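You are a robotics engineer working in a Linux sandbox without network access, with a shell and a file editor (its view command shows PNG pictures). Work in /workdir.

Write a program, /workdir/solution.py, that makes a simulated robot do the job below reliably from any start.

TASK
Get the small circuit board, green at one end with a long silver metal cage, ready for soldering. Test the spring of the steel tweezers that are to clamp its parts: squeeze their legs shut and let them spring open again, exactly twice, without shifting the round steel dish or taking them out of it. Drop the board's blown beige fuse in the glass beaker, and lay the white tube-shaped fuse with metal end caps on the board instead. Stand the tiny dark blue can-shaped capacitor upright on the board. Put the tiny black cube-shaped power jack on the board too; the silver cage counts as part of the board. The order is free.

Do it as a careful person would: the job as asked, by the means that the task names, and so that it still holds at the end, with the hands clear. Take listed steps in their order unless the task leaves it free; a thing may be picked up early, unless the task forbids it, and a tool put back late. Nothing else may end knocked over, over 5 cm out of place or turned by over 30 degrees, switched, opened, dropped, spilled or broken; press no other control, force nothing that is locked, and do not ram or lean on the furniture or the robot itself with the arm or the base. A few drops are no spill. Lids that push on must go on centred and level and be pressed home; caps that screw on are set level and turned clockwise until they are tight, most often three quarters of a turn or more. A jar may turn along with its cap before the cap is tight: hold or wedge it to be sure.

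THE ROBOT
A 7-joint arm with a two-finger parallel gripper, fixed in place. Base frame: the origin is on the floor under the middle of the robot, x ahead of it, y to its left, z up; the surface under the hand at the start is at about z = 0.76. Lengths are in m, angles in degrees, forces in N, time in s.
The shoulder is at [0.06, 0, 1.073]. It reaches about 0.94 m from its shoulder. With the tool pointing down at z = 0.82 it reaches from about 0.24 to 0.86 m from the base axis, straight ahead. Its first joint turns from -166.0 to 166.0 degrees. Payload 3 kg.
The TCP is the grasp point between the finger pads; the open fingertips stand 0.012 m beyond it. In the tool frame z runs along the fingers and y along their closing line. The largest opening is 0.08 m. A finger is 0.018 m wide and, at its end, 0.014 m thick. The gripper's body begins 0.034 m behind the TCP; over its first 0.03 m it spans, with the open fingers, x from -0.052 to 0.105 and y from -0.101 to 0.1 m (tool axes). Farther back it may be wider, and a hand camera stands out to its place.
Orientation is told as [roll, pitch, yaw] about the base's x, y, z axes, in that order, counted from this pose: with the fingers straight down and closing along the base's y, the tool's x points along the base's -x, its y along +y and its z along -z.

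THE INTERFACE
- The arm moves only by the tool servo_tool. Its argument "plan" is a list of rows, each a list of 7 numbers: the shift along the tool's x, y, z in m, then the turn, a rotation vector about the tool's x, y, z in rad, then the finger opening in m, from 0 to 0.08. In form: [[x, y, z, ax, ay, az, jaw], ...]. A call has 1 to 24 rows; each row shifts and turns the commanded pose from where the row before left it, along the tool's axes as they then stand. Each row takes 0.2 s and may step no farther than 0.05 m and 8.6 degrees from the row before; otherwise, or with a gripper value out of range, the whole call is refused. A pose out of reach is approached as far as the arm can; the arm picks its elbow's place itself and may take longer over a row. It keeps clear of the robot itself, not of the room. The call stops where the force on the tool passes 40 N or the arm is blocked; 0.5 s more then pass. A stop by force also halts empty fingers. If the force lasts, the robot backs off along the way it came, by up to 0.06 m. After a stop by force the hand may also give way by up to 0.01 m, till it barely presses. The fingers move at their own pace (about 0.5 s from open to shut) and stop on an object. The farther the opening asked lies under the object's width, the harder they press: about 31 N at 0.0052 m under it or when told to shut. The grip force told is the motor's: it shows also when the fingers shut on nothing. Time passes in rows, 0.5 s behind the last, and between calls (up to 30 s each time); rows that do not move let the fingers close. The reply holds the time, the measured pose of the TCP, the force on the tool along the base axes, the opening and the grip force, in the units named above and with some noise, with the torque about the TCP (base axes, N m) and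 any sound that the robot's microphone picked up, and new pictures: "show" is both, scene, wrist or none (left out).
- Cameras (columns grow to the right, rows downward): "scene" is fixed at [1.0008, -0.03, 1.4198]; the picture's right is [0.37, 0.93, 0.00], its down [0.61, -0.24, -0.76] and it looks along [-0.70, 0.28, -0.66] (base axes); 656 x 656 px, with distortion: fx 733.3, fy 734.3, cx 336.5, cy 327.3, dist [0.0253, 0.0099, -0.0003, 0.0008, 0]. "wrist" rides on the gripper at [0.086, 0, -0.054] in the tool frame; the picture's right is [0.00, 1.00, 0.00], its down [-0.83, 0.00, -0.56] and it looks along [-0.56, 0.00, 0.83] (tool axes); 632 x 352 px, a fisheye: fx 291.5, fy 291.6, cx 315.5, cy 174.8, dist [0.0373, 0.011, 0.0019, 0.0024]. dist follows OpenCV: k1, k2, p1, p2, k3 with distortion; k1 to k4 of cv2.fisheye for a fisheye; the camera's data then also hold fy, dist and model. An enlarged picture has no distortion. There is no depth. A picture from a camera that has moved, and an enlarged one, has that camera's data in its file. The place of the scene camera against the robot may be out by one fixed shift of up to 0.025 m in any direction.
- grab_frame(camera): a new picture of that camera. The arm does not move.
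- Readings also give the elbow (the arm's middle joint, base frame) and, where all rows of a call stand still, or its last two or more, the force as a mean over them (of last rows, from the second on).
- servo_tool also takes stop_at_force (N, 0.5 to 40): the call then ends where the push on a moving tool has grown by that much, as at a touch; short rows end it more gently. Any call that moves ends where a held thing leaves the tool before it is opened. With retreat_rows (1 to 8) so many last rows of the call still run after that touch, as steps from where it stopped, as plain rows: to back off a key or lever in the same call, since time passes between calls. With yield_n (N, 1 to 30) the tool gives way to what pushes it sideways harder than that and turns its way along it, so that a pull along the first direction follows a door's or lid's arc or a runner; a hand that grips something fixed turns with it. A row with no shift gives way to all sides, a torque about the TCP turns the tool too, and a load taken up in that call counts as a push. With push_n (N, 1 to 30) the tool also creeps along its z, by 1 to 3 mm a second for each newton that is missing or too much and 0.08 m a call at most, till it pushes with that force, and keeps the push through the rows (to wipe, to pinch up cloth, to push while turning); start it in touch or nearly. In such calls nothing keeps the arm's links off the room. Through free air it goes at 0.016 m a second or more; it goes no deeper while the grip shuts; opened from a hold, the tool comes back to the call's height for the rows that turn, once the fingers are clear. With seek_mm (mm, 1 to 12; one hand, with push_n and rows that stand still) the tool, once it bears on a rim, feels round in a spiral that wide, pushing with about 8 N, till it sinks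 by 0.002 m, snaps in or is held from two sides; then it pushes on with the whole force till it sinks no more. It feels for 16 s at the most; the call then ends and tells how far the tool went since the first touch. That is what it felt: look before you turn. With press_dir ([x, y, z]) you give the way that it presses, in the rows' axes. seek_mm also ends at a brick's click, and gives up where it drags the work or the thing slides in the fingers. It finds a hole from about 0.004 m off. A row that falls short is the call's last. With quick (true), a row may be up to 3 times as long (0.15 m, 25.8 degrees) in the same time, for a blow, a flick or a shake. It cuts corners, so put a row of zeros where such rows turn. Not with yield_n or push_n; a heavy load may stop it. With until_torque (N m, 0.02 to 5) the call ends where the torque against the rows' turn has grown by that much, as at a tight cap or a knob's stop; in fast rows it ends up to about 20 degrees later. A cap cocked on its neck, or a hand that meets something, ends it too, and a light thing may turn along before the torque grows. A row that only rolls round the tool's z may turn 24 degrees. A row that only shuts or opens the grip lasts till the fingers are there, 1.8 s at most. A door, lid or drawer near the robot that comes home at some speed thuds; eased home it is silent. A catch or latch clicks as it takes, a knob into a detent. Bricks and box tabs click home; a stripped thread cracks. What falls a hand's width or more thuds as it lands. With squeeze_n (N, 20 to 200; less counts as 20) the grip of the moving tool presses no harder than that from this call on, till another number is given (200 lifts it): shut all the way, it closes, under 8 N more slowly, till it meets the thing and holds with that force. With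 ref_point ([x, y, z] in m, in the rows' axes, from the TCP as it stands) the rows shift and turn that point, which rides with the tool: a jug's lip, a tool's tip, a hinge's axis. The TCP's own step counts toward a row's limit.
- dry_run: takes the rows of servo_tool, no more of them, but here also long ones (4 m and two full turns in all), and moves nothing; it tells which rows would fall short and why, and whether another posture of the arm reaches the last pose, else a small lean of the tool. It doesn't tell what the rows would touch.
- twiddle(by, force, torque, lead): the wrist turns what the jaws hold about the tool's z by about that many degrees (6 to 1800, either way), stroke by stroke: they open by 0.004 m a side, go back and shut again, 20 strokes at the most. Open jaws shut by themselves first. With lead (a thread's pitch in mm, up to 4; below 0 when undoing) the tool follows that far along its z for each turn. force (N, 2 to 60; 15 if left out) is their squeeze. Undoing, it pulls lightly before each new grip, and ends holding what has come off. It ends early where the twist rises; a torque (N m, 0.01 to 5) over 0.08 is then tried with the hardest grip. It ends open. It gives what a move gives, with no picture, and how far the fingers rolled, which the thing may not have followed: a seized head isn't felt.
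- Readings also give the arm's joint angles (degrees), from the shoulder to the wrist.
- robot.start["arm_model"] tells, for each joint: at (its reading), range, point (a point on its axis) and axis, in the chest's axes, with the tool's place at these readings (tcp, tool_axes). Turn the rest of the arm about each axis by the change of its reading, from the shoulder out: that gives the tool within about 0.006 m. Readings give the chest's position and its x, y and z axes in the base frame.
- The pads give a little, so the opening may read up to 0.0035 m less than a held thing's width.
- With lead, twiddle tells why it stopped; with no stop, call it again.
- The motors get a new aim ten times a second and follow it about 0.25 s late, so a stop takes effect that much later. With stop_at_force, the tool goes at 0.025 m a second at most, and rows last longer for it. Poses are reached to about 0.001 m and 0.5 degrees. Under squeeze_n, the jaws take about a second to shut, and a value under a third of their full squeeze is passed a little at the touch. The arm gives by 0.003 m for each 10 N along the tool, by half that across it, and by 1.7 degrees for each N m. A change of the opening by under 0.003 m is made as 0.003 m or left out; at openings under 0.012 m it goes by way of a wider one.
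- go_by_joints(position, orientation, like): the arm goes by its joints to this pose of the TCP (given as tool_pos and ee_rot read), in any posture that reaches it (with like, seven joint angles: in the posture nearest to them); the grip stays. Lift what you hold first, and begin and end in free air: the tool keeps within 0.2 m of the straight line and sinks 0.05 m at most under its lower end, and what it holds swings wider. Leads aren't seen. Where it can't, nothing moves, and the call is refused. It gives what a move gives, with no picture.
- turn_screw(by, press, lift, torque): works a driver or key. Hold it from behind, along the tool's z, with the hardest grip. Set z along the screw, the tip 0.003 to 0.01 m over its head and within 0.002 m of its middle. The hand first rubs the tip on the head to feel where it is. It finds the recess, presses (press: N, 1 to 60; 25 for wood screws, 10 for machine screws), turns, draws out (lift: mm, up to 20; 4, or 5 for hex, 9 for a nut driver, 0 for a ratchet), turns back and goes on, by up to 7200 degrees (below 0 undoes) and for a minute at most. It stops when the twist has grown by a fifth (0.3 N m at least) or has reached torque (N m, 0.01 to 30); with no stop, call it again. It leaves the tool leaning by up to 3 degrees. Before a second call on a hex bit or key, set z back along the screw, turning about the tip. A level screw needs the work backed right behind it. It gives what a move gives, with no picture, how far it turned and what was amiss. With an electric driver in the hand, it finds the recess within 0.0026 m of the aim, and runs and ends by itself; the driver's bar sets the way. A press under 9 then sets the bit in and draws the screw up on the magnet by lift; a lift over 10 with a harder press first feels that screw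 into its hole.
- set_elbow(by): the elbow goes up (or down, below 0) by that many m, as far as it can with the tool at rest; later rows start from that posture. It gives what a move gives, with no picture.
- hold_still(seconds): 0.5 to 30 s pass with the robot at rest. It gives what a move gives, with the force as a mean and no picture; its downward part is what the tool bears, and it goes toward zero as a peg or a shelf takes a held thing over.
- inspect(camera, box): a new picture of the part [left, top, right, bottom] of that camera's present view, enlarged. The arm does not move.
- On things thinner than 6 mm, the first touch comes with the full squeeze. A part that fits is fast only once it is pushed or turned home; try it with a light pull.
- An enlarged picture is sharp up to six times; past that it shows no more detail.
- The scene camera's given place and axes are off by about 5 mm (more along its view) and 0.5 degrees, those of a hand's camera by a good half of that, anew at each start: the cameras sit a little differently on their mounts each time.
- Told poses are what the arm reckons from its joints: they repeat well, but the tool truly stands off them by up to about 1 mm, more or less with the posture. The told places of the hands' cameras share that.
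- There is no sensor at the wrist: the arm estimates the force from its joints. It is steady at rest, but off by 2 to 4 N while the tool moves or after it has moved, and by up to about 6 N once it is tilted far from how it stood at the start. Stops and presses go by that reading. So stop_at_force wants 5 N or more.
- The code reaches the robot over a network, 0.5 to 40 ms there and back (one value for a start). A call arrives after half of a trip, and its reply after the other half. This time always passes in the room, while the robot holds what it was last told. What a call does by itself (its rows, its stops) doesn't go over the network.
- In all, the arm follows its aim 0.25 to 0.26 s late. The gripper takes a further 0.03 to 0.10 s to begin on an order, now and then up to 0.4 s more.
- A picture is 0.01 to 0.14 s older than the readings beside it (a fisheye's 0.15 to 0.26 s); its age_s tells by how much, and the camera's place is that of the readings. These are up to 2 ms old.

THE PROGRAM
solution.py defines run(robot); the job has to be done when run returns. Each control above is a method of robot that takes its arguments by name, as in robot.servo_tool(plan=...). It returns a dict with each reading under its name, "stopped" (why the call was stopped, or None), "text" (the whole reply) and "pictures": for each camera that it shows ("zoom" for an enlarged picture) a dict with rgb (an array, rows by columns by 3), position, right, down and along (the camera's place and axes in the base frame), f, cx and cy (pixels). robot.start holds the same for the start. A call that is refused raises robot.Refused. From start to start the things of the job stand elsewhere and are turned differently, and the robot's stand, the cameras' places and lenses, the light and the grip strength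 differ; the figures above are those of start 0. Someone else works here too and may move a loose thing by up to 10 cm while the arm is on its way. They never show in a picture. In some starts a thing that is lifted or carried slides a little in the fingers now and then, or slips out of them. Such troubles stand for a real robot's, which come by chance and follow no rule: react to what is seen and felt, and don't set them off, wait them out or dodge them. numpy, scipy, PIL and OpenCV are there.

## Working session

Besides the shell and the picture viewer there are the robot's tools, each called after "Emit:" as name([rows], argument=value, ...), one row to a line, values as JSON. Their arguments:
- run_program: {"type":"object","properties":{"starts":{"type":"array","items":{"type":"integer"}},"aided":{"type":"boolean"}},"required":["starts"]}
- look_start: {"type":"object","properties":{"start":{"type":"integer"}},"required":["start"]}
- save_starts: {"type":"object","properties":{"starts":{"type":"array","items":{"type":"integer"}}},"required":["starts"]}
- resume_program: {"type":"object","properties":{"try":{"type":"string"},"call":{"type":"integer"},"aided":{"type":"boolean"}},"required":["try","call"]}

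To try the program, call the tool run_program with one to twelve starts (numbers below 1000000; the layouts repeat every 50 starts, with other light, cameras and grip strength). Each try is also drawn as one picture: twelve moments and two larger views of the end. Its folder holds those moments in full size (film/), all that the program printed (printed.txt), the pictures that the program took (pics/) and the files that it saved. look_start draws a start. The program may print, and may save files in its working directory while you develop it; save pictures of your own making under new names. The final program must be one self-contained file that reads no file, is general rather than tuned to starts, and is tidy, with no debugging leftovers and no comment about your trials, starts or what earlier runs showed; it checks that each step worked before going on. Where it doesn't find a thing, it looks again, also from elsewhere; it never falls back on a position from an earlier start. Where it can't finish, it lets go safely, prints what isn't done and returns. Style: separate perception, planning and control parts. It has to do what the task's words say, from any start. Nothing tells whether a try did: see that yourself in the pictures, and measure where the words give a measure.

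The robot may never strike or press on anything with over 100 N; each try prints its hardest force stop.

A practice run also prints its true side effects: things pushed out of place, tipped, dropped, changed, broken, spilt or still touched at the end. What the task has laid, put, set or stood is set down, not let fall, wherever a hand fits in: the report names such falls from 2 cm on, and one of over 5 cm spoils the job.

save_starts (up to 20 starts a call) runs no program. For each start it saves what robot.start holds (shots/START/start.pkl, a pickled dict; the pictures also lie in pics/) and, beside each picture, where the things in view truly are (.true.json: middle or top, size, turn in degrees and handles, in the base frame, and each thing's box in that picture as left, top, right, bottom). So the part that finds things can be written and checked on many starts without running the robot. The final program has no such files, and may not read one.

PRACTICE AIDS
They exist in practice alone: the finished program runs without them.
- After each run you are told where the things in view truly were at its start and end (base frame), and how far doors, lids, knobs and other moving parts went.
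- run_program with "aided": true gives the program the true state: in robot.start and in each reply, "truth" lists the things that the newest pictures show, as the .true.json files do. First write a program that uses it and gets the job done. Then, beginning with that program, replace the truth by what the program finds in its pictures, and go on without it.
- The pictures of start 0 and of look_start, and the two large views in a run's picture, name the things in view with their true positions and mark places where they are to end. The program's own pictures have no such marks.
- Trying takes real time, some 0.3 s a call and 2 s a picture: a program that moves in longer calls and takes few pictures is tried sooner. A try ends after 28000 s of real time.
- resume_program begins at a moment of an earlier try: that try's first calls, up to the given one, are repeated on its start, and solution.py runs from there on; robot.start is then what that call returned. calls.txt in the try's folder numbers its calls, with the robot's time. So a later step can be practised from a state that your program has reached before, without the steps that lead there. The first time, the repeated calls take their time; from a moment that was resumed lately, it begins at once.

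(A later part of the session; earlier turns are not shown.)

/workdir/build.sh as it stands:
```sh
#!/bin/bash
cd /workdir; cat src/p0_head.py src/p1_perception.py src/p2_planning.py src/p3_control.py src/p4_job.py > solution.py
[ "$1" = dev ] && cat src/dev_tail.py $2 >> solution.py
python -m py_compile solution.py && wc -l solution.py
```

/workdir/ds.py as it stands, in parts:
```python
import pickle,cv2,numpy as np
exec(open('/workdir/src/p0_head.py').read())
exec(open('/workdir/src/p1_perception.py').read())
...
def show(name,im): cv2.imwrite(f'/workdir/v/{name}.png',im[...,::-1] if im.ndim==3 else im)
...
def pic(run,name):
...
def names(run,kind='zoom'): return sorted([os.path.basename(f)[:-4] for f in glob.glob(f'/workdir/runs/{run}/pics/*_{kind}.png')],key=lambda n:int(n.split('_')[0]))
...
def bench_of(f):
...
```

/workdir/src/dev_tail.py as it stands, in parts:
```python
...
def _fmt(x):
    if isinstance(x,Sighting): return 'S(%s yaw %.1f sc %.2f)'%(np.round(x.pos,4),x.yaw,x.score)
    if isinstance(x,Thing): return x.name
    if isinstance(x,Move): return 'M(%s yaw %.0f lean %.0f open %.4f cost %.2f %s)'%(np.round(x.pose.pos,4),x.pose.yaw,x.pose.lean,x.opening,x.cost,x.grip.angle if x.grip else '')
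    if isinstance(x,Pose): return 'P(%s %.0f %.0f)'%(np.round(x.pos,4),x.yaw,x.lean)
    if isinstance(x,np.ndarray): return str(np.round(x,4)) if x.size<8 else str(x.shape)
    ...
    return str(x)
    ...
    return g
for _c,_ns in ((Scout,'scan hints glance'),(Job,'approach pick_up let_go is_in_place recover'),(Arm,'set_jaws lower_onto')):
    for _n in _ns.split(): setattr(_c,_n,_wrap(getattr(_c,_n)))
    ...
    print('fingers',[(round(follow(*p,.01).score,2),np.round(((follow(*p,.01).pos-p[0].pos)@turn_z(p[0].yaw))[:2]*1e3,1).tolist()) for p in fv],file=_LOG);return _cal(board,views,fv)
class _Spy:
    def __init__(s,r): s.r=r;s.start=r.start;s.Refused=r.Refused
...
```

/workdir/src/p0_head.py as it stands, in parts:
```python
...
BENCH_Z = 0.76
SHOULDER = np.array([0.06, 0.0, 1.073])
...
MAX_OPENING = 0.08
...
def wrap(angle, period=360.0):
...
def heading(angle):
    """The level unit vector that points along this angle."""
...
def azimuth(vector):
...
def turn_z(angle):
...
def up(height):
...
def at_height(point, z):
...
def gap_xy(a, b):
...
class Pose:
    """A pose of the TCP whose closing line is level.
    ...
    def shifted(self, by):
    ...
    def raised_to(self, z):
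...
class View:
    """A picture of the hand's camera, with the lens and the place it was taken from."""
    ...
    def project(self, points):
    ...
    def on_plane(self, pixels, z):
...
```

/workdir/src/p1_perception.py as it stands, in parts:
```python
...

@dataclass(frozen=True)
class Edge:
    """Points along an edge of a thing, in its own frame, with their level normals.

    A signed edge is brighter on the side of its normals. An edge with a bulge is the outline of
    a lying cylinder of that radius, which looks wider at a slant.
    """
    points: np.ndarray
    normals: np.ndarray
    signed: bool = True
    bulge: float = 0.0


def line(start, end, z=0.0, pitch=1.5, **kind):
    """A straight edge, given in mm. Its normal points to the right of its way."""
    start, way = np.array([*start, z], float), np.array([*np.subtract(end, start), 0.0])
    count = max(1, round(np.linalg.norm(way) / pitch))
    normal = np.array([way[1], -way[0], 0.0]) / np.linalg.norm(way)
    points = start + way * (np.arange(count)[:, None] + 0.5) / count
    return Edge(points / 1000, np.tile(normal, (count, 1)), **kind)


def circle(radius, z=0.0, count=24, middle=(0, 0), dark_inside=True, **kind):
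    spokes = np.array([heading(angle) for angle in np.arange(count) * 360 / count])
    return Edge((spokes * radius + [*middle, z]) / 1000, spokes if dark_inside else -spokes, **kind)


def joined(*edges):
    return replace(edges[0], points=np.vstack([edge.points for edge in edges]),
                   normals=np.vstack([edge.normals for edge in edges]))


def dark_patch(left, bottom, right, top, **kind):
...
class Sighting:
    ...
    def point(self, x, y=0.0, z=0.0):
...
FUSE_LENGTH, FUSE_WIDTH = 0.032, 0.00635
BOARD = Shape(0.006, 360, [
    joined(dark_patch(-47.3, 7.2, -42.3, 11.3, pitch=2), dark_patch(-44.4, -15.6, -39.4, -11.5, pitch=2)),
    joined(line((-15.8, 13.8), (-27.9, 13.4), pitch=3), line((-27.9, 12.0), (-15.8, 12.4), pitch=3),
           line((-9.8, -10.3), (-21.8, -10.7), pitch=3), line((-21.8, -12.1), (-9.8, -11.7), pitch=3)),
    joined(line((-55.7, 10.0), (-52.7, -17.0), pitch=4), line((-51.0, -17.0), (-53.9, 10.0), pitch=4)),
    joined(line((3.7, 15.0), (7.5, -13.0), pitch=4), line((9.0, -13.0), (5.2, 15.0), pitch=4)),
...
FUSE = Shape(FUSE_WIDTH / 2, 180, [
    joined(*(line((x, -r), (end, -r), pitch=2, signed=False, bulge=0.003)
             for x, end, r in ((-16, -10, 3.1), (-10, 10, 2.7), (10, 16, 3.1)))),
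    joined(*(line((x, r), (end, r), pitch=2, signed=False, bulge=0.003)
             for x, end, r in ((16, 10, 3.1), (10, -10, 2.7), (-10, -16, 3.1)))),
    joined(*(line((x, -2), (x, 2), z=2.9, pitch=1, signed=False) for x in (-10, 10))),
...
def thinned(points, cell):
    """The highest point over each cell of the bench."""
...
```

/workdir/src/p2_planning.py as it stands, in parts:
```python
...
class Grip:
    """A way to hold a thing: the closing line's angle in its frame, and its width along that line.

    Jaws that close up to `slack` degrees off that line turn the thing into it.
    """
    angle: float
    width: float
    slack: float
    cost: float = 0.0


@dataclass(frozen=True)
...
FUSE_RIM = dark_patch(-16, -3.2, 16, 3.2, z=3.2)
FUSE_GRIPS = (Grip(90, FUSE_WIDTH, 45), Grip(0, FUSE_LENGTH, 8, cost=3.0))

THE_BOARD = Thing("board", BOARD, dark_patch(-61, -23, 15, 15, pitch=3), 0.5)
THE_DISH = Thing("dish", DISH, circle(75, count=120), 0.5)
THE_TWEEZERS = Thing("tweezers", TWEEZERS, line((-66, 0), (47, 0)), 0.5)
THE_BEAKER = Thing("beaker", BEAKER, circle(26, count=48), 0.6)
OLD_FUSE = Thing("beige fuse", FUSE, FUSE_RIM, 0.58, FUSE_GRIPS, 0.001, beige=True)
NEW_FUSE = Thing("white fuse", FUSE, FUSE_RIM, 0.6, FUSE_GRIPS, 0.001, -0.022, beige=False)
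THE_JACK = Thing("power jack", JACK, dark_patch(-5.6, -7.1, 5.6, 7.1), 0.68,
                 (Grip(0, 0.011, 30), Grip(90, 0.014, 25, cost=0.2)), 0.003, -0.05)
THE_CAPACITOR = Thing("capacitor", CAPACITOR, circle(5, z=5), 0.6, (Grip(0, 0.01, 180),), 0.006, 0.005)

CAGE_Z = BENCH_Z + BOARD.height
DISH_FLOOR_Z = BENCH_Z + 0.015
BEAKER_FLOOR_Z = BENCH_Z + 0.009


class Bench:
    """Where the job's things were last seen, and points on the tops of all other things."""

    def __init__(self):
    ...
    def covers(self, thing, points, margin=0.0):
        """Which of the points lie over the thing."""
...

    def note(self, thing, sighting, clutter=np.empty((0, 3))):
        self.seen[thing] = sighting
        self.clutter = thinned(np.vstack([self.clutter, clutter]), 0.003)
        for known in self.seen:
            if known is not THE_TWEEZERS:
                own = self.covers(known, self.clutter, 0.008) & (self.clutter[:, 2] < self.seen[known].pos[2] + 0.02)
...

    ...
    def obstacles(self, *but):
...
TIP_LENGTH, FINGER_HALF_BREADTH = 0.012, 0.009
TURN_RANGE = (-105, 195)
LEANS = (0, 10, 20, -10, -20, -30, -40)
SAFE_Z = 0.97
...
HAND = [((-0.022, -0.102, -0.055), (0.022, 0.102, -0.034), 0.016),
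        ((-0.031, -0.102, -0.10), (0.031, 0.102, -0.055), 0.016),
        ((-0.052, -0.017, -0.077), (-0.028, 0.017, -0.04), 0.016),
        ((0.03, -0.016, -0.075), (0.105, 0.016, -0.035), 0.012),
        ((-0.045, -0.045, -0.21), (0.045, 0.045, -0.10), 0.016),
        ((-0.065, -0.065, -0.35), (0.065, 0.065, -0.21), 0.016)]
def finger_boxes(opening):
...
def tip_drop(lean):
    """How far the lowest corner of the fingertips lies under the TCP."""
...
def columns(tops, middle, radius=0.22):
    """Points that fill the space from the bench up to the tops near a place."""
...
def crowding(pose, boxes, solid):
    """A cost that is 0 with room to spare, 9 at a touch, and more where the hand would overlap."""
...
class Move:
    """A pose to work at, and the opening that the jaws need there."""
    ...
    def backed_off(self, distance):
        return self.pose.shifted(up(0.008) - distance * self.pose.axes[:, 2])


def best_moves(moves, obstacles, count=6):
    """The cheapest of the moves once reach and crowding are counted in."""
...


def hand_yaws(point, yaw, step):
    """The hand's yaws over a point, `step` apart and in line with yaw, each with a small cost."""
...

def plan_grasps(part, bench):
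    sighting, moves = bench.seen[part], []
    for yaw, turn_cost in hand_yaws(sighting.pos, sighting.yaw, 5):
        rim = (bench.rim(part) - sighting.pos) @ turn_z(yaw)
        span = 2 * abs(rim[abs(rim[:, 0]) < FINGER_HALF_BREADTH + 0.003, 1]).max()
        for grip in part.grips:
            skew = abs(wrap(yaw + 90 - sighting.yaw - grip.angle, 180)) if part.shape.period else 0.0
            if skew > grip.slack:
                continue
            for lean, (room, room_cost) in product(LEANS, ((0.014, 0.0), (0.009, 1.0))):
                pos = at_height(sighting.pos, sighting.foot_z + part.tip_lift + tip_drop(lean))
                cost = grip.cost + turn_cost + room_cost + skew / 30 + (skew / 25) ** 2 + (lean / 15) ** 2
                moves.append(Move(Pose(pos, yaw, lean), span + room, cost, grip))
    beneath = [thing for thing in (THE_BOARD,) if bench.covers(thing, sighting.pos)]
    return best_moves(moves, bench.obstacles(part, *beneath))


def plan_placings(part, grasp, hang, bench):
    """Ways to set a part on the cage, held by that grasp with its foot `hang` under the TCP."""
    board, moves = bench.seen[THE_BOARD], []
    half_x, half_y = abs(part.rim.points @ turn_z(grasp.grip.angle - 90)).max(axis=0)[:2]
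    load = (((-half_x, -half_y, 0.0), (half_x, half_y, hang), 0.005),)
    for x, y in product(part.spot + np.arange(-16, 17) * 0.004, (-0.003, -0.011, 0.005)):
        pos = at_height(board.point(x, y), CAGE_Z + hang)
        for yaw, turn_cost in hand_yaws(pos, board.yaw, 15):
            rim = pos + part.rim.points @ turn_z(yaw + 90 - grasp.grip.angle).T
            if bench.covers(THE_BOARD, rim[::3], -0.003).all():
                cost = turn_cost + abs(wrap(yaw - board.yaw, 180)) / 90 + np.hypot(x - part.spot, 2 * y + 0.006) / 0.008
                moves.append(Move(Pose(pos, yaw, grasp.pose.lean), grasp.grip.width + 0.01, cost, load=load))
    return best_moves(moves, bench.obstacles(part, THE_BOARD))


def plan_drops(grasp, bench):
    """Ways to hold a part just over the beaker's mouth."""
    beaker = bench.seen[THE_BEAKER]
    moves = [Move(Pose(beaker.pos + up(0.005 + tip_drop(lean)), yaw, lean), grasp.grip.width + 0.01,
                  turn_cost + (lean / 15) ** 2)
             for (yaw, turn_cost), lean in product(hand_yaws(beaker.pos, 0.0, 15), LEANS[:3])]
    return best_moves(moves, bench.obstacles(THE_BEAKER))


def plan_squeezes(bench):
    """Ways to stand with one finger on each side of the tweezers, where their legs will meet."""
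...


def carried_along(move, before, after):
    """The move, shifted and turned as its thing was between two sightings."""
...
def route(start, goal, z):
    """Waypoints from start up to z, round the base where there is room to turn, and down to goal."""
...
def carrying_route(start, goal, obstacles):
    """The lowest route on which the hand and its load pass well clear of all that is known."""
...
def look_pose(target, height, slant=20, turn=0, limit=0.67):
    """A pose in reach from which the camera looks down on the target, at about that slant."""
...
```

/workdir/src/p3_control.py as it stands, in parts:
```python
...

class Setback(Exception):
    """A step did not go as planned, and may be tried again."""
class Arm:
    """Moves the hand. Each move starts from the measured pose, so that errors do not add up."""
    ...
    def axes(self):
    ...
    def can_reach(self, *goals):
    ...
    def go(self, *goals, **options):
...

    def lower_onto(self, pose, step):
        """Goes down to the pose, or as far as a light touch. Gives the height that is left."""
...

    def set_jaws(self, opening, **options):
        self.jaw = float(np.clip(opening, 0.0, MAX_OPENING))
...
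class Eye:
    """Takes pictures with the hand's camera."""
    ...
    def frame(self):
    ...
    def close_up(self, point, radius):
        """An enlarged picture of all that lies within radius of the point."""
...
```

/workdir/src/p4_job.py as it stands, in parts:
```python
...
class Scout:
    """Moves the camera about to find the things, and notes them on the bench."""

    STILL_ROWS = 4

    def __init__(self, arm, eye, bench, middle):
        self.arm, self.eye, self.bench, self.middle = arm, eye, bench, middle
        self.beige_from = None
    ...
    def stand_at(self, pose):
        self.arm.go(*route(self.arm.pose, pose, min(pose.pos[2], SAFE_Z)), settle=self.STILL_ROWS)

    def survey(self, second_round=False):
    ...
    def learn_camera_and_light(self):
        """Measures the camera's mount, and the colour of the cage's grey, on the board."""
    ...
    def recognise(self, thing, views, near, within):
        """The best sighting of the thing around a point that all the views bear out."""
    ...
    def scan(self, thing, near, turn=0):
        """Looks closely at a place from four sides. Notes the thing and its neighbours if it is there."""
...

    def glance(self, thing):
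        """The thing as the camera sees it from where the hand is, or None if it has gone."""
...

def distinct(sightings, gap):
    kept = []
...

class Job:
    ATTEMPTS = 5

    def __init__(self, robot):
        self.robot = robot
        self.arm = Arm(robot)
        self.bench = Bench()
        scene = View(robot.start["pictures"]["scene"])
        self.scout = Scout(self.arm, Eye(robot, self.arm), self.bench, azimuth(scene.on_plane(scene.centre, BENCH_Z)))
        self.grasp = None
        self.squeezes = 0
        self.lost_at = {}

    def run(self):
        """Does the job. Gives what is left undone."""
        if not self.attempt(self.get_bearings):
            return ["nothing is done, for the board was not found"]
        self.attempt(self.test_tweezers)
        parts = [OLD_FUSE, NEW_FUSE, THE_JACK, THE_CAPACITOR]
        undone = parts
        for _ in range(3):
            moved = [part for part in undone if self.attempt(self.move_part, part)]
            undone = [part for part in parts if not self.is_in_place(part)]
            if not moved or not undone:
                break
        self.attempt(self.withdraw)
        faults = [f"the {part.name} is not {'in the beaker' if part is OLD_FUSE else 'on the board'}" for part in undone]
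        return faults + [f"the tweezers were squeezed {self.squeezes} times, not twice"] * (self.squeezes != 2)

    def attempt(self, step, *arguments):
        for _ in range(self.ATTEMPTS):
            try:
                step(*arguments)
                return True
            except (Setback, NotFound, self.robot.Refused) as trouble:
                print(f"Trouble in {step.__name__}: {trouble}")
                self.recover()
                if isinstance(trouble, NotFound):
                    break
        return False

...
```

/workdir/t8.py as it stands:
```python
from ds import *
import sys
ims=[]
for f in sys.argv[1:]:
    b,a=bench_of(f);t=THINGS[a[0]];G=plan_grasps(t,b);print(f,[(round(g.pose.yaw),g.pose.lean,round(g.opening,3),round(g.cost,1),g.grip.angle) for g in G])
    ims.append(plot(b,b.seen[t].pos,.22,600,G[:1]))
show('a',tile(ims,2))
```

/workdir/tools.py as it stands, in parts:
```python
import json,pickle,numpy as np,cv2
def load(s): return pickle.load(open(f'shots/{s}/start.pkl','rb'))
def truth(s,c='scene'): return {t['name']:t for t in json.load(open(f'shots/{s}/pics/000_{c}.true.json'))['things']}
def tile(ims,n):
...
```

View /workdir/v/a.png

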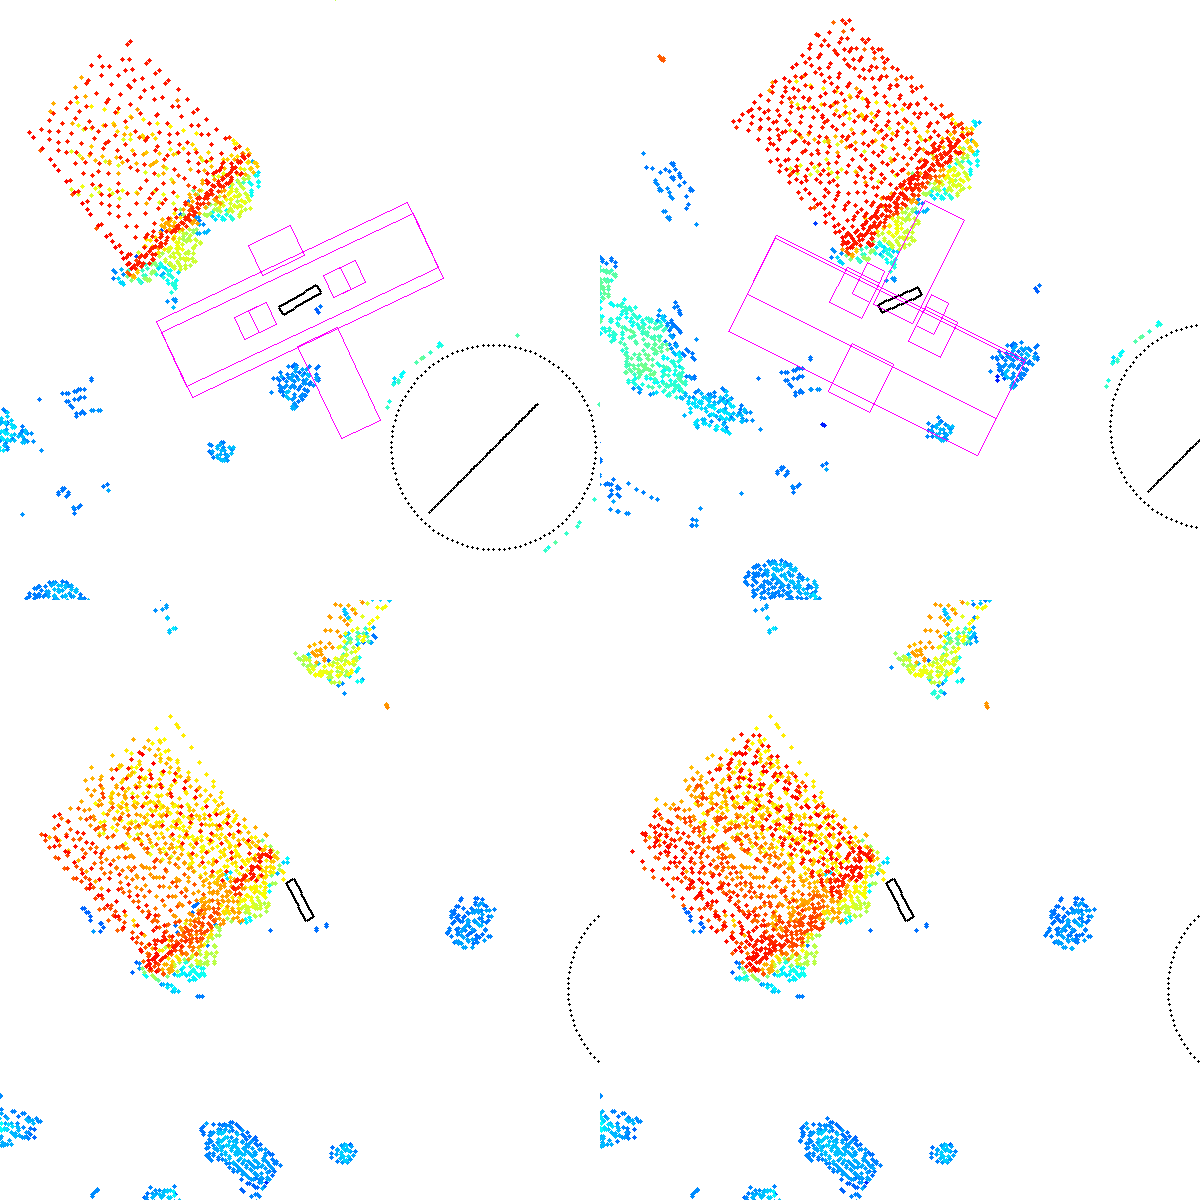

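```bash
cd /workdir && cat > t9.py <<'EOF'
from ds import *
run='009_start15';c=np.array([.8283,.3577,.763]);ims=[]
for n in names(run):
    v=View(pic(run,n))
    if np.linalg.norm(v.project(c)-v.size/2)<25 and len(ims)<2: ims.append(v.rgb);print(n,v.pos)
show('a',np.hstack(ims))
b,a=bench_of('runs/009_start15/bench_188_plan_grasps.pkl');s=b.seen[NEW_FUSE]
solid=columns(b.obstacles(NEW_FUSE),s.pos);R=[]
for yaw in range(-20,260,5):
  sk=abs(wrap(yaw-s.yaw,180))
  if sk>45: continue
  for lean in (15,20,22,25,-20,-30,-35,-40,-45):
    for off in (0,-.007,-.013):
        p=Pose(at_height(s.point(off),.761+tip_drop(lean)),yaw,lean)
        along = p.axes[:, 2];w = p.pos - 0.207 * along - SHOULDER;st = np.hypot(w @ along, np.linalg.norm(w - (w @ along) * along) - 0.088)
        if st>.72: continue
        cs=[crowding(p,[bx],solid) for bx in HAND+finger_boxes(.018)]
        R.append((max(cs),yaw,lean,off,round(st,3),np.round(cs,1).tolist()))
for r in sorted(R)[:12]: print(r)
EOF
python t9.py
```

```text
205_zoom [0.6372 0.2739 1.122 ]
208_zoom [0.5924 0.2768 1.1201]
(np.float32(4.8897767), 50, 25, -0.013, np.float64(0.689), [0.0, 0.0, 4.9, 0.0, 0.0, 0.0, 0.0, 0.0, 0.0, 0.0])
(np.float32(5.0371933), 55, 25, -0.013, np.float64(0.692), [0.0, 0.0, 5.0, 0.0, 0.0, 0.0, 0.4, 0.0, 0.0, 0.0])
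(np.float32(5.203373), 205, -45, -0.013, np.float64(0.662), [2.2, 0.0, 0.0, 5.2, 0.0, 0.0, 0.0, 0.0, 0.0, 0.0])
(np.float32(5.331088), 45, 25, -0.013, np.float64(0.687), [0.0, 0.0, 5.3, 0.0, 0.0, 0.0, 0.0, 0.0, 0.0, 0.0])
(np.float32(5.8342724), 40, 25, -0.013, np.float64(0.686), [0.0, 0.0, 5.8, 0.0, 0.0, 0.0, 0.0, 0.0, 0.0, 0.0])
(np.float32(5.942893), 60, 25, -0.013, np.float64(0.695), [0.0, 0.0, 5.9, 0.0, 0.0, 0.0, 0.0, 0.0, 0.0, 0.0])
(np.float32(5.9578223), 30, 25, -0.013, np.float64(0.684), [5.6, 1.6, 6.0, 0.0, 0.0, 0.0, 0.0, 0.0, 0.0, 0.0])
(np.float32(6.1078014), 200, -45, -0.013, np.float64(0.662), [6.1, 0.1, 0.0, 5.0, 0.0, 0.0, 0.0, 0.0, 0.0, 0.0])
(np.float32(6.4098), 35, 25, -0.013, np.float64(0.684), [2.0, 0.0, 6.4, 0.0, 0.0, 0.0, 0.0, 0.0, 0.0, 0.0])
(np.float32(6.7303147), 70, 25, -0.013, np.float64(0.703), [0.0, 0.0, 6.7, 5.7, 0.0, 0.0, 0.0, 0.0, 0.0, 0.0])
(np.float32(6.757301), 70, 22, -0.013, np.float64(0.708), [0.0, 0.0, 6.8, 5.6, 0.0, 0.0, 0.0, 0.0, 0.0, 0.0])
(np.float32(7.121924), 65, 25, -0.013, np.float64(0.699), [0.0, 0.0, 7.1, 0.0, 0.0, 0.0, 0.0, 0.0, 0.0, 0.0])
```

View /workdir/v/a.png

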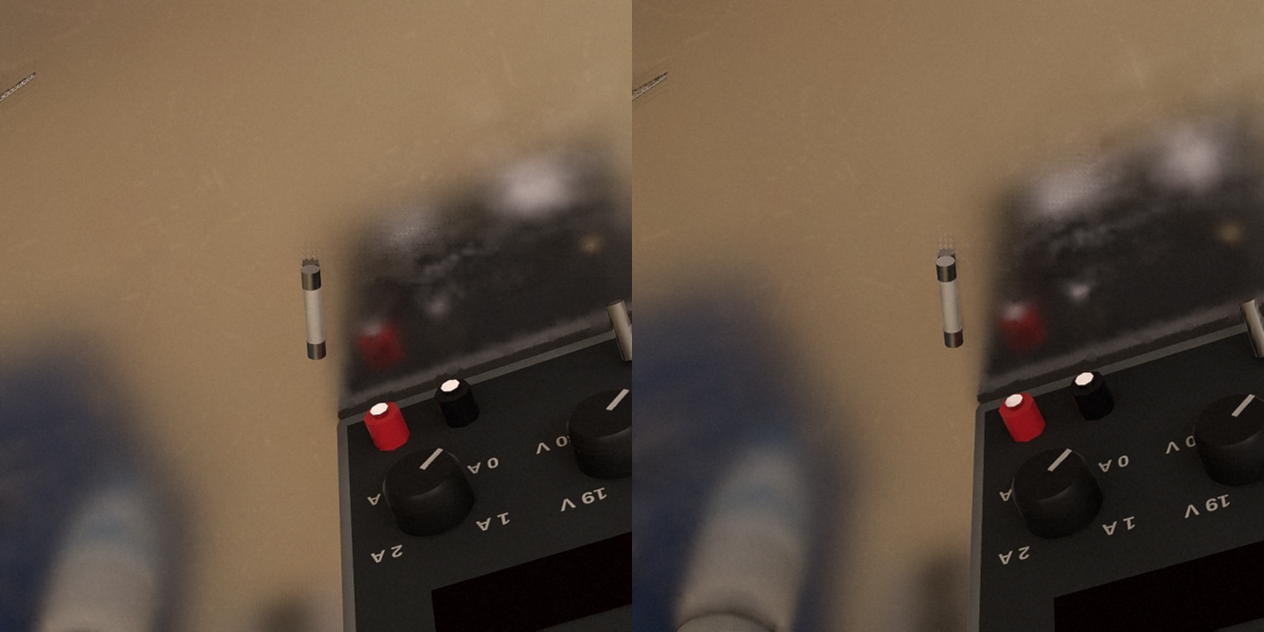

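```bash
cd /workdir && cat > solution.py <<'EOF'
import cv2,numpy as np
def run(robot):
    ims=[robot.inspect(camera='wrist',box=[216,110,416,310])['pictures']['zoom']['rgb']]
    for j in (0.036,0.0):
        r=robot.servo_tool(plan=[[0]*6+[j]]);print(r['opening'],r['grasp_force'])
        ims.append(robot.inspect(camera='wrist',box=[216,110,416,310])['pictures']['zoom']['rgb'])
    cv2.imwrite('probe.png',cv2.resize(np.hstack(ims)[...,::-1],None,fx=.6,fy=.6))
EOF
```

```text
(no output)
```

Emit:
resume_program(try="009_start0", call=165)

```text
start 0: the program ran to its end; ended at 322 s after 5 calls; force stops 0; side effects: none; picture: runs/010_start0/film.png
truly, at the start (base frame, m): tweezers leg middle [0.6, 0.17, 0.778], turned to -0.0 degrees (shut 0.0, open 5.0); beige ceramic fuse middle [0.387, 0.419, 0.769], turned -45.0 degrees; small glass beaker middle [0.291, 0.254, 0.788], turned -23.0 degrees; blue capacitor middle [0.61, 0.364, 0.77], turned -43.0 degrees; card slot board middle [0.401, 0.405, 0.763], turned -45.0 degrees; white ceramic fuse middle [0.721, 0.307, 0.763], turned 120.0 degrees; spare power jack middle [0.488, 0.079, 0.765], turned 89.0 degrees; grey penlight cell middle [0.493, 0.483, 0.767], turned 49.0 degrees; blue penlight cell middle [0.444, 0.533, 0.767], turned 35.0 degrees; coin cell middle [0.373, 0.547, 0.762], turned -45.0 degrees; spare processor chip middle [0.387, 0.596, 0.762], turned -39.0 degrees
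truly, at the end (base frame, m): tweezers leg middle [0.599, 0.17, 0.778], turned to -0.0 degrees (shut 0.0, open 5.0); small glass beaker middle [0.291, 0.254, 0.788], turned -23.0 degrees; blue capacitor middle [0.61, 0.364, 0.77], turned -43.0 degrees; card slot board middle [0.401, 0.405, 0.763], turned -45.0 degrees; white ceramic fuse middle [0.706, 0.394, 0.763], turned 114.0 degrees; spare power jack middle [0.488, 0.079, 0.765], turned 89.0 degrees; power resistor middle [0.663, 0.313, 0.765], turned -35.0 degrees; supply power switch middle [0.75, 0.408, 0.784], turned to -0.0 degrees (shut 0.0, open 40.0); supply current limit knob middle [0.802, 0.362, 0.826], turned to 0.0 degrees (shut 0.0, open 270.0); supply volts knob middle [0.762, 0.401, 0.826], turned to 0.0 degrees (shut 0.0, open 270.0); steel tweezers middle [0.605, 0.172, 0.778], turned -48.0 degrees; steel parts dish middle [0.613, 0.165, 0.781], turned -45.0 degrees; bench power supply middle [0.855, 0.459, 0.835], turned -45.0 degrees; soldering iron cord middle [0.599, 0.528, 0.766]; soldering iron middle [0.707, 0.622, 0.793], turned -135.0 degrees; soldering iron stand middle [0.715, 0.63, 0.788], turned -45.0 degrees
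truly, parts that move: tweezers leg turns from 0 (shut) to 5 (open) degrees: -0 at the start, -0 to 5.3 on the way, -0 at the end; multimeter dial turns from 0 (shut) to 144 (open) degrees: 0 at the start, 0 to 0 on the way, 0 at the end; brush slider slides from 0 (shut) to 19 (open) mm: 0 at the start, 0 to 0 on the way, 0 at the end; supply volts knob turns from 0 (shut) to 270 (open) degrees: 0 at the start, 0 to 0 on the way, 0 at the end; supply power switch turns from 0 (shut) to 40 (open) degrees: -0 at the start, -0 to -0 on the way, -0 at the end; supply current limit knob turns from 0 (shut) to 270 (open) degrees: 0 at the start, 0 to 0 on the way, 0 at the end; solder station heat knob turns from 0 (shut) to 180 (open) degrees: 0 at the start, 0 to 0 on the way, 0 at the end
0.0359 0.0
0.0 24.0
```

View /workdir/runs/010_start0/probe.png

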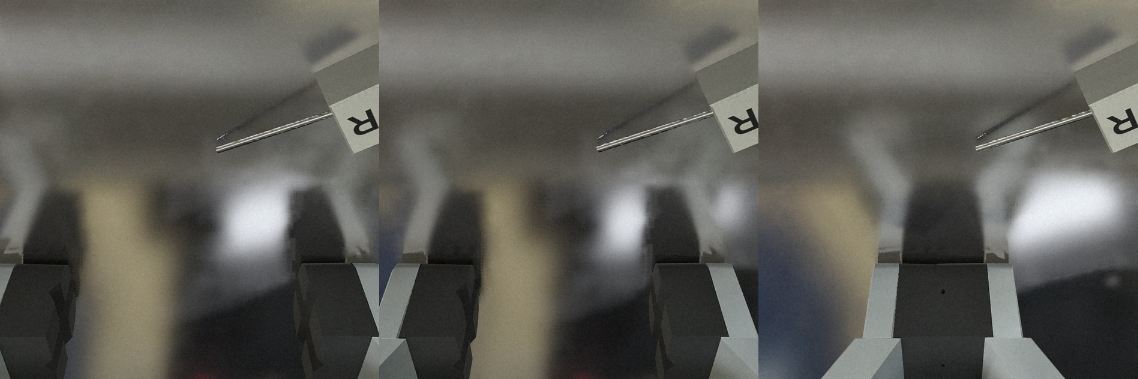

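```bash
cd /workdir && cat > edit.py <<'EOF'
def sub(f,a,b):
    f='/workdir/src/'+{0:'p0_head',1:'p1_perception',2:'p2_planning',3:'p3_control',4:'p4_job',5:'dev_tail'}[f]+'.py'
    s=open(f).read();assert s.count(a)==1,(f,a,s.count(a));open(f,'w').write(s.replace(a,b))
def between(f,a,b,new):
    f='/workdir/src/'+{0:'p0_head',1:'p1_perception',2:'p2_planning',3:'p3_control',4:'p4_job',5:'dev_tail'}[f]+'.py'
    s=open(f).read();assert s.count(a)==1,(f,a,s.count(a));i=s.index(a);j=s.index(b,i) if b else len(s);open(f,'w').write(s[:i]+new+s[j:])
EOF
python - <<'EOF'
from edit import *
sub(2,'''    Jaws that close up to `slack` degrees off that line turn the thing into it.
''','''    Jaws that close up to `slack` degrees off that line turn the thing into it. They close
    `offset` from its middle, along its x.
''')
sub(2,'''    slack: float
    cost: float = 0.0
''','''    slack: float
    cost: float = 0.0
    offset: float = 0.0
''')
sub(2,'''FUSE_GRIPS = (Grip(90, FUSE_WIDTH, 45), Grip(0, FUSE_LENGTH, 8, cost=3.0))''',
'''FUSE_GRIPS = (Grip(90, FUSE_WIDTH, 45), Grip(0, FUSE_LENGTH, 8, cost=3.0),
              *(Grip(90, FUSE_WIDTH, 40, cost=abs(offset) * 250, offset=offset)
                for offset in (-0.013, -0.007, 0.007, 0.013)))''')
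sub(2,'''        self.seen[thing] = sighting
        self.clutter = thinned(np.vstack([self.clutter, clutter]), 0.003)
''','''        self.seen[thing] = sighting
        outdated = (gap_xy(self.clutter, sighting.pos) < 0.06) & (self.clutter[:, 2] < BENCH_Z + 0.03)
        self.clutter = thinned(np.vstack([self.clutter[~outdated], clutter]), 0.003)
''')
sub(2,"    def note(self, thing, sighting, clutter=np.empty((0, 3))):","    def note(self, thing, sighting, clutter):")
sub(2,"LEANS = (0, 10, 20, -10, -20, -30, -40)","LEANS = (0, 10, 20, 25, -10, -20, -30, -40)")
sub(2,"((0.03, -0.016, -0.075), (0.105, 0.016, -0.035), 0.012)","((0.03, -0.016, -0.075), (0.105, 0.016, -0.038), 0.012)")
sub(2,'''def best_moves(moves, obstacles, count=6):''','''@dataclass(frozen=True)
class Hold:
    """A part in the hand: the move that took it, and its foot's place and turn in the hand's level frame."""
    part: Thing
    grasp: Move
    foot: np.ndarray
    turn: float

    @classmethod
    def taken(cls, part, sighting, grasp):
        ahead = -grasp.grip.offset * np.sign(heading(sighting.yaw) @ heading(grasp.pose.yaw))
        return cls(part, grasp, np.array([ahead, 0.0, sighting.foot_z - grasp.pose.pos[2]]), 90 - grasp.grip.angle)

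    @property
    def release_opening(self):
        return self.grasp.grip.width + 0.01

    def pose_over(self, point, yaw, lean):
        """The pose that puts the part's foot at the point."""
        return Pose(point - turn_z(yaw) @ self.foot, yaw, lean)

    def sighting_at(self, pose):
        pos = pose.pos + turn_z(pose.yaw) @ self.foot + up(self.part.shape.height)
        return Sighting(self.part.shape, pos, pose.yaw + self.turn)

    def box(self):
        """The part as a box in the tool frame."""
        half_x, half_y = abs(self.part.rim.points @ turn_z(-self.turn)).max(axis=0)[:2]
        return (-half_x - self.foot[0], -half_y, 0.0), (half_x - self.foot[0], half_y, -self.foot[2]), 0.005


def best_moves(moves, obstacles, count=6):''')
between(2,"def plan_grasps(part, bench):","def plan_squeezes",'''def plan_grasps(part, bench):
    sighting, moves = bench.seen[part], []
    for grip, (yaw, turn_cost) in product(part.grips, hand_yaws(sighting.pos, sighting.yaw, 5)):
        skew = abs(wrap(yaw + 90 - sighting.yaw - grip.angle, 180)) if part.shape.period else 0.0
        if skew > grip.slack:
            continue
        middle = sighting.point(grip.offset)
        rim = (bench.rim(part) - middle) @ turn_z(yaw)
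        span = 2 * abs(rim[abs(rim[:, 0]) < FINGER_HALF_BREADTH + 0.003, 1]).max()
        for lean, (room, room_cost) in product(LEANS, ((0.014, 0.0), (0.009, 1.0))):
            pos = at_height(middle, sighting.foot_z + part.tip_lift + tip_drop(lean))
            cost = grip.cost + turn_cost + room_cost + skew / 30 + (skew / 25) ** 2 + (lean / 20) ** 2
            moves.append(Move(Pose(pos, yaw, lean), span + room, cost, grip))
    beneath = [thing for thing in (THE_BOARD,) if bench.covers(thing, sighting.pos)]
    return best_moves(moves, bench.obstacles(part, *beneath))


def plan_placings(hold, bench):
    """Ways to set the held part on the cage, near its spot and clear of the other parts."""
    board, part, moves = bench.seen[THE_BOARD], hold.part, []
    for x, y in product(part.spot + np.arange(-16, 17) * 0.004, (-0.003, -0.011, 0.005)):
        foot = board.point(x, y)
        for yaw, turn_cost in hand_yaws(foot, board.yaw, 15):
            rim = foot + part.rim.points[::3] @ turn_z(yaw + hold.turn).T
            if bench.covers(THE_BOARD, rim, -0.003).all():
                across = abs(wrap(yaw + hold.turn * (part.shape is FUSE) - board.yaw, 180))
                cost = turn_cost + across / 45 + np.hypot(x - part.spot, 2 * y + 0.006) / 0.008
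                moves.append(Move(hold.pose_over(foot, yaw, hold.grasp.pose.lean), hold.release_opening, cost,
                                  load=(hold.box(),)))
    return best_moves(moves, bench.obstacles(part, THE_BOARD))


def plan_drops(hold, bench):
    """Ways to hold the part just over the beaker's mouth."""
    beaker = bench.seen[THE_BEAKER]
    moves = [Move(hold.pose_over(beaker.pos, yaw, lean).raised_to(beaker.pos[2] + 0.005 + tip_drop(lean)),
                  hold.release_opening, turn_cost + (lean / 20) ** 2)
             for (yaw, turn_cost), lean in product(hand_yaws(beaker.pos, 0.0, 15), LEANS)]
    return best_moves(moves, bench.obstacles(THE_BEAKER))


''')
sub(2,'''        return self.pose.shifted(up(0.008) - distance * self.pose.axes[:, 2])''','''        return self.pose.shifted(up(0.01) - distance * self.pose.axes[:, 2])''')

between(4,"    def glance(self, thing):","def distinct",'''    def glance(self, thing, share=0.8):
        """The thing as the camera sees it from where the hand is, or None if it has gone.

        Where the fingers hide some of it, a smaller share of the usual score will do.
        """
        before = self.bench.seen[thing]
        view = self.eye.close_up(before.point(-0.02 * (thing is THE_BOARD)), min(before.shape.radius + 0.025, 0.06))
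        now = follow(before, view)
        if thing is THE_TWEEZERS:
            # Their long edges do not tell the place along them.
            now = replace(now, pos=now.point((before.pos - now.pos) @ heading(now.yaw)))
        if now.score < share * thing.sure or abs(now.yaw - before.yaw) > 12 or gap_xy(now.pos, before.pos) > 0.005:
            return None
        return now


''')
between(4,"class Job:","def run(robot)",'''class Job:
    ATTEMPTS = 5
    PARTS = (OLD_FUSE, NEW_FUSE, THE_JACK, THE_CAPACITOR)

    def __init__(self, robot):
        self.robot = robot
        self.arm = Arm(robot)
        self.bench = Bench()
        scene = View(robot.start["pictures"]["scene"])
        self.scout = Scout(self.arm, Eye(robot, self.arm), self.bench, azimuth(scene.on_plane(scene.centre, BENCH_Z)))
        self.hold = None
        self.squeezes = 0
        self.tweezers_sprang_back = False
        self.undone = list(self.PARTS)
        self.left_at = {}

    def run(self):
        """Does the job. Gives what is left undone."""
        if not self.attempt(self.get_bearings):
            return ["nothing is done, for the board was not found"]
        self.attempt(self.test_tweezers)
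        for _ in range(3):
            moved = [part for part in self.undone if self.attempt(self.move_part, part)]
            self.attempt(self.check_parts)
            if not moved or not self.undone:
                break
        self.attempt(self.withdraw)
        faults = [f"the {part.name} is not in place at the {home_of(part).name}" for part in self.undone]
        if self.squeezes != 2:
            faults.append(f"the tweezers were squeezed {self.squeezes} times, not twice")
        elif not self.tweezers_sprang_back:
            faults.append("the tweezers were not seen to lie open in their place")
        return faults

    def attempt(self, step, *arguments):
        for _ in range(self.ATTEMPTS):
            try:
                step(*arguments)
                return True
            except (Setback, NotFound, self.robot.Refused) as trouble:
                print(f"Trouble in {step.__name__}: {trouble}")
                self.recover()
                if isinstance(trouble, NotFound):
                    break
        return False

    def recover(self):
        """Gets the hand free and empty. What it holds goes back to where it was picked up."""
        arm, hold = self.arm, self.hold
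        if hold and self.still_holds():
            self.back_out()
            if arm.move(*route(arm.pose, hold.grasp.backed_off(0.1), SAFE_Z)):
                arm.feel_to(hold.grasp.backed_off(0.0))
                arm.lower_onto(hold.grasp.pose.shifted(up(-0.003)))
            arm.set_jaws(hold.grasp.opening)
        self.hold = None
        self.back_out()

    def back_out(self):
        pose = self.arm.pose
        if pose.pos[2] < SAFE_Z:
            clear = pose.shifted(up(0.003) - 0.05 * pose.axes[:, 2])
            self.arm.move(pose.shifted(up(0.003)), clear, clear.raised_to(max(clear.pos[2], SAFE_Z)), step=0.02)

    def withdraw(self):
        self.scout.stand_at(Pose(heading(azimuth(self.arm.pos)) * 0.42 + up(1.1), azimuth(self.arm.pos)))

    def get_bearings(self):
        self.arm.set_jaws(MAX_OPENING)
        self.scout.survey()
        self.scout.learn_camera_and_light()
        self.scout.find(THE_BOARD)

    def find(self, thing):
        if thing is THE_TWEEZERS:
            dish = self.scout.find(THE_DISH)
            if not any(self.scout.scan(THE_TWEEZERS, dish.pos, turn) for turn in (0, 70, -70)):
                raise Setback("the tweezers are not to be seen in the dish")
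        elif thing is OLD_FUSE and thing not in self.bench.seen and thing not in self.left_at:
            self.scout.find(thing, self.bench.seen[THE_BOARD].point(-0.02))
        else:
            self.scout.find(thing, self.left_at.pop(thing, None))

    def approach(self, thing, plan):
        """Brings the hand close over a thing, with more looks at it on the way. Gives the move to make there."""
        arm, scout, bench = self.arm, self.scout, self.bench
        doubted = None
        for _ in range(4):
            move = next((move for move in plan() if arm.can_reach(*self.way_to(move), move.pose)), None)
            if move is None:
                raise Setback(f"the hand has no free way to the {thing.name}")
            if not self.hold:
                arm.set_jaws(move.opening)
            arm.go(*self.way_to(move), settle=STILL_ROWS)
            trusted = doubted is not None and gap_xy(doubted.pos, bench.seen[thing].pos) < 0.002
            for distance in (0.045, 0.0):
                self.check_hold()
                now = scout.glance(thing) or (bench.seen[thing] if trusted else None)
                if now is None:
                    break
                move, bench.seen[thing] = carried_along(move, bench.seen[thing], now), now
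                if not arm.feel_to(move.backed_off(distance)):
                    raise Setback(f"the hand met something on its way to the {thing.name}")
            else:
                if not self.hold or trusted or scout.glance(thing, 0.4):
                    return move
            print(f"Lost sight of the {thing.name}; looking again.")
            doubted = bench.seen[thing]
            self.back_out()
            self.find(thing)
        raise Setback(f"the {thing.name} does not stay in sight")

    def way_to(self, move):
        if self.hold:
            return carrying_route(self.arm.pose, move.backed_off(0.1), self.bench.obstacles())
        return route(self.arm.pose, move.backed_off(0.1), SAFE_Z)

    def settle_at(self, pose):
        """Lowers the fingers the last bit, and makes sure that they stand on nothing."""
        if self.arm.lower_onto(pose) > 0.002:
            raise Setback("the fingers came down on something")
        if self.arm.reading["stopped"]:
            self.arm.go(self.arm.pose.shifted(up(0.0008)))

    def test_tweezers(self):
        arm = self.arm
        if self.squeezes == 2:
            return
        self.find(THE_TWEEZERS)
        move = self.approach(THE_TWEEZERS, lambda: plan_squeezes(self.bench))
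        self.settle_at(move.pose)
        while self.squeezes < 2:
            between = arm.set_jaws(0.0)
            shut = between < 0.003 and ("click" in arm.reading["text"] or between > 0.0008)
            self.squeezes += shut
            self.robot.hold_still(seconds=0.5)
            arm.set_jaws(move.opening)
            self.robot.hold_still(seconds=1.0)
            if not shut:
                raise Setback("the jaws did not shut the tweezers")
        arm.go(move.backed_off(0.0), move.backed_off(0.1), step=0.02, settle=STILL_ROWS)
        self.tweezers_sprang_back = self.scout.glance(THE_TWEEZERS) is not None

    def still_holds(self):
        return self.arm.opening > 0.002

    def check_hold(self):
        if self.hold and not self.still_holds():
            raise Setback(f"the {self.hold.part.name} has slipped out")

    def move_part(self, part):
        if home_of(part) not in self.bench.seen:
            self.find(home_of(part))
        self.find(part)
        self.pick_up(part)
        if part is OLD_FUSE:
            self.drop_in_beaker()
        else:
            self.set_on_board()

    def pick_up(self, part):
        arm = self.arm
        move = self.approach(part, lambda: plan_grasps(part, self.bench))
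        self.settle_at(move.pose)
        if not -0.004 < arm.set_jaws(0.0) - move.grip.width < 0.003:
            arm.set_jaws(move.opening)
            raise Setback(f"the jaws did not close on the {part.name}")
        self.hold = Hold.taken(part, self.bench.seen.pop(part), replace(move, pose=arm.pose))
        self.left_at[part] = move.pose.pos
        arm.go(move.backed_off(0.0), move.backed_off(0.05), step=0.015)
        self.check_hold()

    def let_go(self, move):
        self.check_hold()
        self.arm.set_jaws(move.opening)
        self.left_at[self.hold.part], self.hold = self.hold.sighting_at(move.pose).pos, None
        self.arm.go(move.backed_off(0.0), move.backed_off(0.02), step=0.008)
        self.arm.go(move.backed_off(0.1))

    def drop_in_beaker(self):
        move = self.approach(THE_BEAKER, lambda: plan_drops(self.hold, self.bench))
        self.settle_at(move.pose)
        self.let_go(move)

    def set_on_board(self):
        hold = self.hold
        move = self.approach(THE_BOARD, lambda: plan_placings(hold, self.bench))
        self.arm.lower_onto(move.pose.shifted(up(-0.003)))
        if self.arm.reading["stopped"]:
            self.arm.go(self.arm.pose.shifted(up(0.0003)))
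        self.let_go(move)
        self.bench.seen[hold.part] = hold.sighting_at(move.pose)

    def check_parts(self):
        """Looks which of the parts have not ended where they belong."""
        for home in (THE_BEAKER, THE_BOARD):
            self.find(home)
        self.undone = [part for part in self.PARTS if not self.is_in_place(part)]

    def is_in_place(self, part):
        home, views = home_of(part), []
        near = self.left_at.get(part) if home is THE_BOARD else self.bench.seen[home].pos
        if near is None:
            return False
        for turn, slant in ((0, 8), (70, 10)):
            self.scout.stand_at(look_pose(near, 0.27, slant, turn))
            views.append(self.scout.eye.close_up(near, 0.05))
        sighting = self.scout.recognise(part, views, near, 0.015)
        return sighting.score > 0.8 * part.sure and self.bench.covers(home, sighting.pos)


''')
sub(4,'''    STILL_ROWS = 4

''','')
sub(4,"settle=self.STILL_ROWS","settle=STILL_ROWS")
sub(3,'''class Setback(Exception):''','''STILL_ROWS = 4


class Setback(Exception):''')
between(3,"    def lower_onto(self","    def set_jaws",'''    def feel_to(self, pose):
        """Goes to the pose slowly, and stops at a touch. Tells whether it got there."""
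        return self.move(pose, step=0.005, settle=2, stop_at_force=8)

    def lower_onto(self, pose):
        """Goes down to the pose, or as far as a light touch. Gives the height that is left."""
        self.move(pose, step=0.002, stop_at_force=6)
        return self.pos[2] - pose.pos[2]

''')
sub(2,'''CAGE_Z = BENCH_Z + BOARD.height
DISH_FLOOR_Z = BENCH_Z + 0.015
BEAKER_FLOOR_Z = BENCH_Z + 0.009
''','''CAGE_Z = BENCH_Z + BOARD.height
DISH_FLOOR_Z = BENCH_Z + 0.015
BEAKER_FLOOR_Z = BENCH_Z + 0.009


def home_of(part):
    return THE_BEAKER if part is OLD_FUSE else THE_BOARD
''')
sub(5,"    if isinstance(x,Thing): return x.name\n","    if isinstance(x,Thing): return x.name\n    if isinstance(x,Hold): return 'H(%s %s)'%(x.part.name,np.round(x.foot,4))\n")
sub(5,"class _Spy:",'''_fol=follow
def follow(s,v,*a):
    r=_fol(s,v,*a)
    if _tb.extract_stack(limit=2)[0].name=='glance': print('   follow',_fmt(r),'d',np.round((r.pos-s.pos)[:2]*1e3,1),file=_LOG)
    return r
_rec=Scout.recognise
def _r(self,t,*a):
    r=_rec(self,t,*a)
    if r.score<t.sure+.05 or _tb.extract_stack(limit=2)[0].name=='is_in_place': print('   recognise',t.name,_fmt(r),file=_LOG)
    return r
Scout.recognise=_r
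class _Spy:''')
sub(5,"(Scout,'scan hints glance')","(Scout,'scan hints')")
sub(5,"(Job,'approach pick_up let_go is_in_place recover')","(Job,'approach pick_up is_in_place recover')")
EOF
./build.sh dev; python t8.py runs/009_start0/bench_157*pkl runs/009_start0/bench_189*pkl $(ls runs/009_start15/*grasps.pkl | sed -n '2p;4p') | sed 's/np.float[0-9]*//g'
```

```text
1451 solution.py
runs/009_start0/bench_157_plan_grasps.pkl [(30, 0, (0.046), (3.2), 0), (25, 0, (0.046), (3.2), 0), (95, 20, (0.031), (3.5), 90), (30, -10, (0.046), (3.6), 0), (35, 0, (0.046), (3.7), 0), (90, 10, (0.035), (3.7), 90)]
runs/009_start0/bench_189_plan_grasps.pkl [(153, -30, (0.038), (7.7), 90), (148, -30, (0.038), (7.9), 90), (-27, 25, (0.038), (8.1), 90), (143, -30, (0.034), (8.5), 90), (143, -30, (0.034), (8.7), 90), (138, -30, (0.032), (8.8), 90)]
runs/009_start15/bench_188_plan_grasps.pkl [(32, 25, (0.022), (11.0), 90), (47, 25, (0.029), (11.4), 90), (42, 25, (0.027), (11.4), 90), (52, 25, (0.032), (11.5), 90), (37, 25, (0.024), (11.6), 90), (32, 25, (0.017), (12.0), 90)]
runs/009_start15/bench_214_plan_grasps.pkl [(32, 25, (0.022), (11.0), 90), (47, 25, (0.029), (11.4), 90), (42, 25, (0.027), (11.4), 90), (37, 25, (0.024), (11.6), 90), (32, 25, (0.017), (12.0), 90), (52, 25, (0.032), (12.0), 90)]
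```

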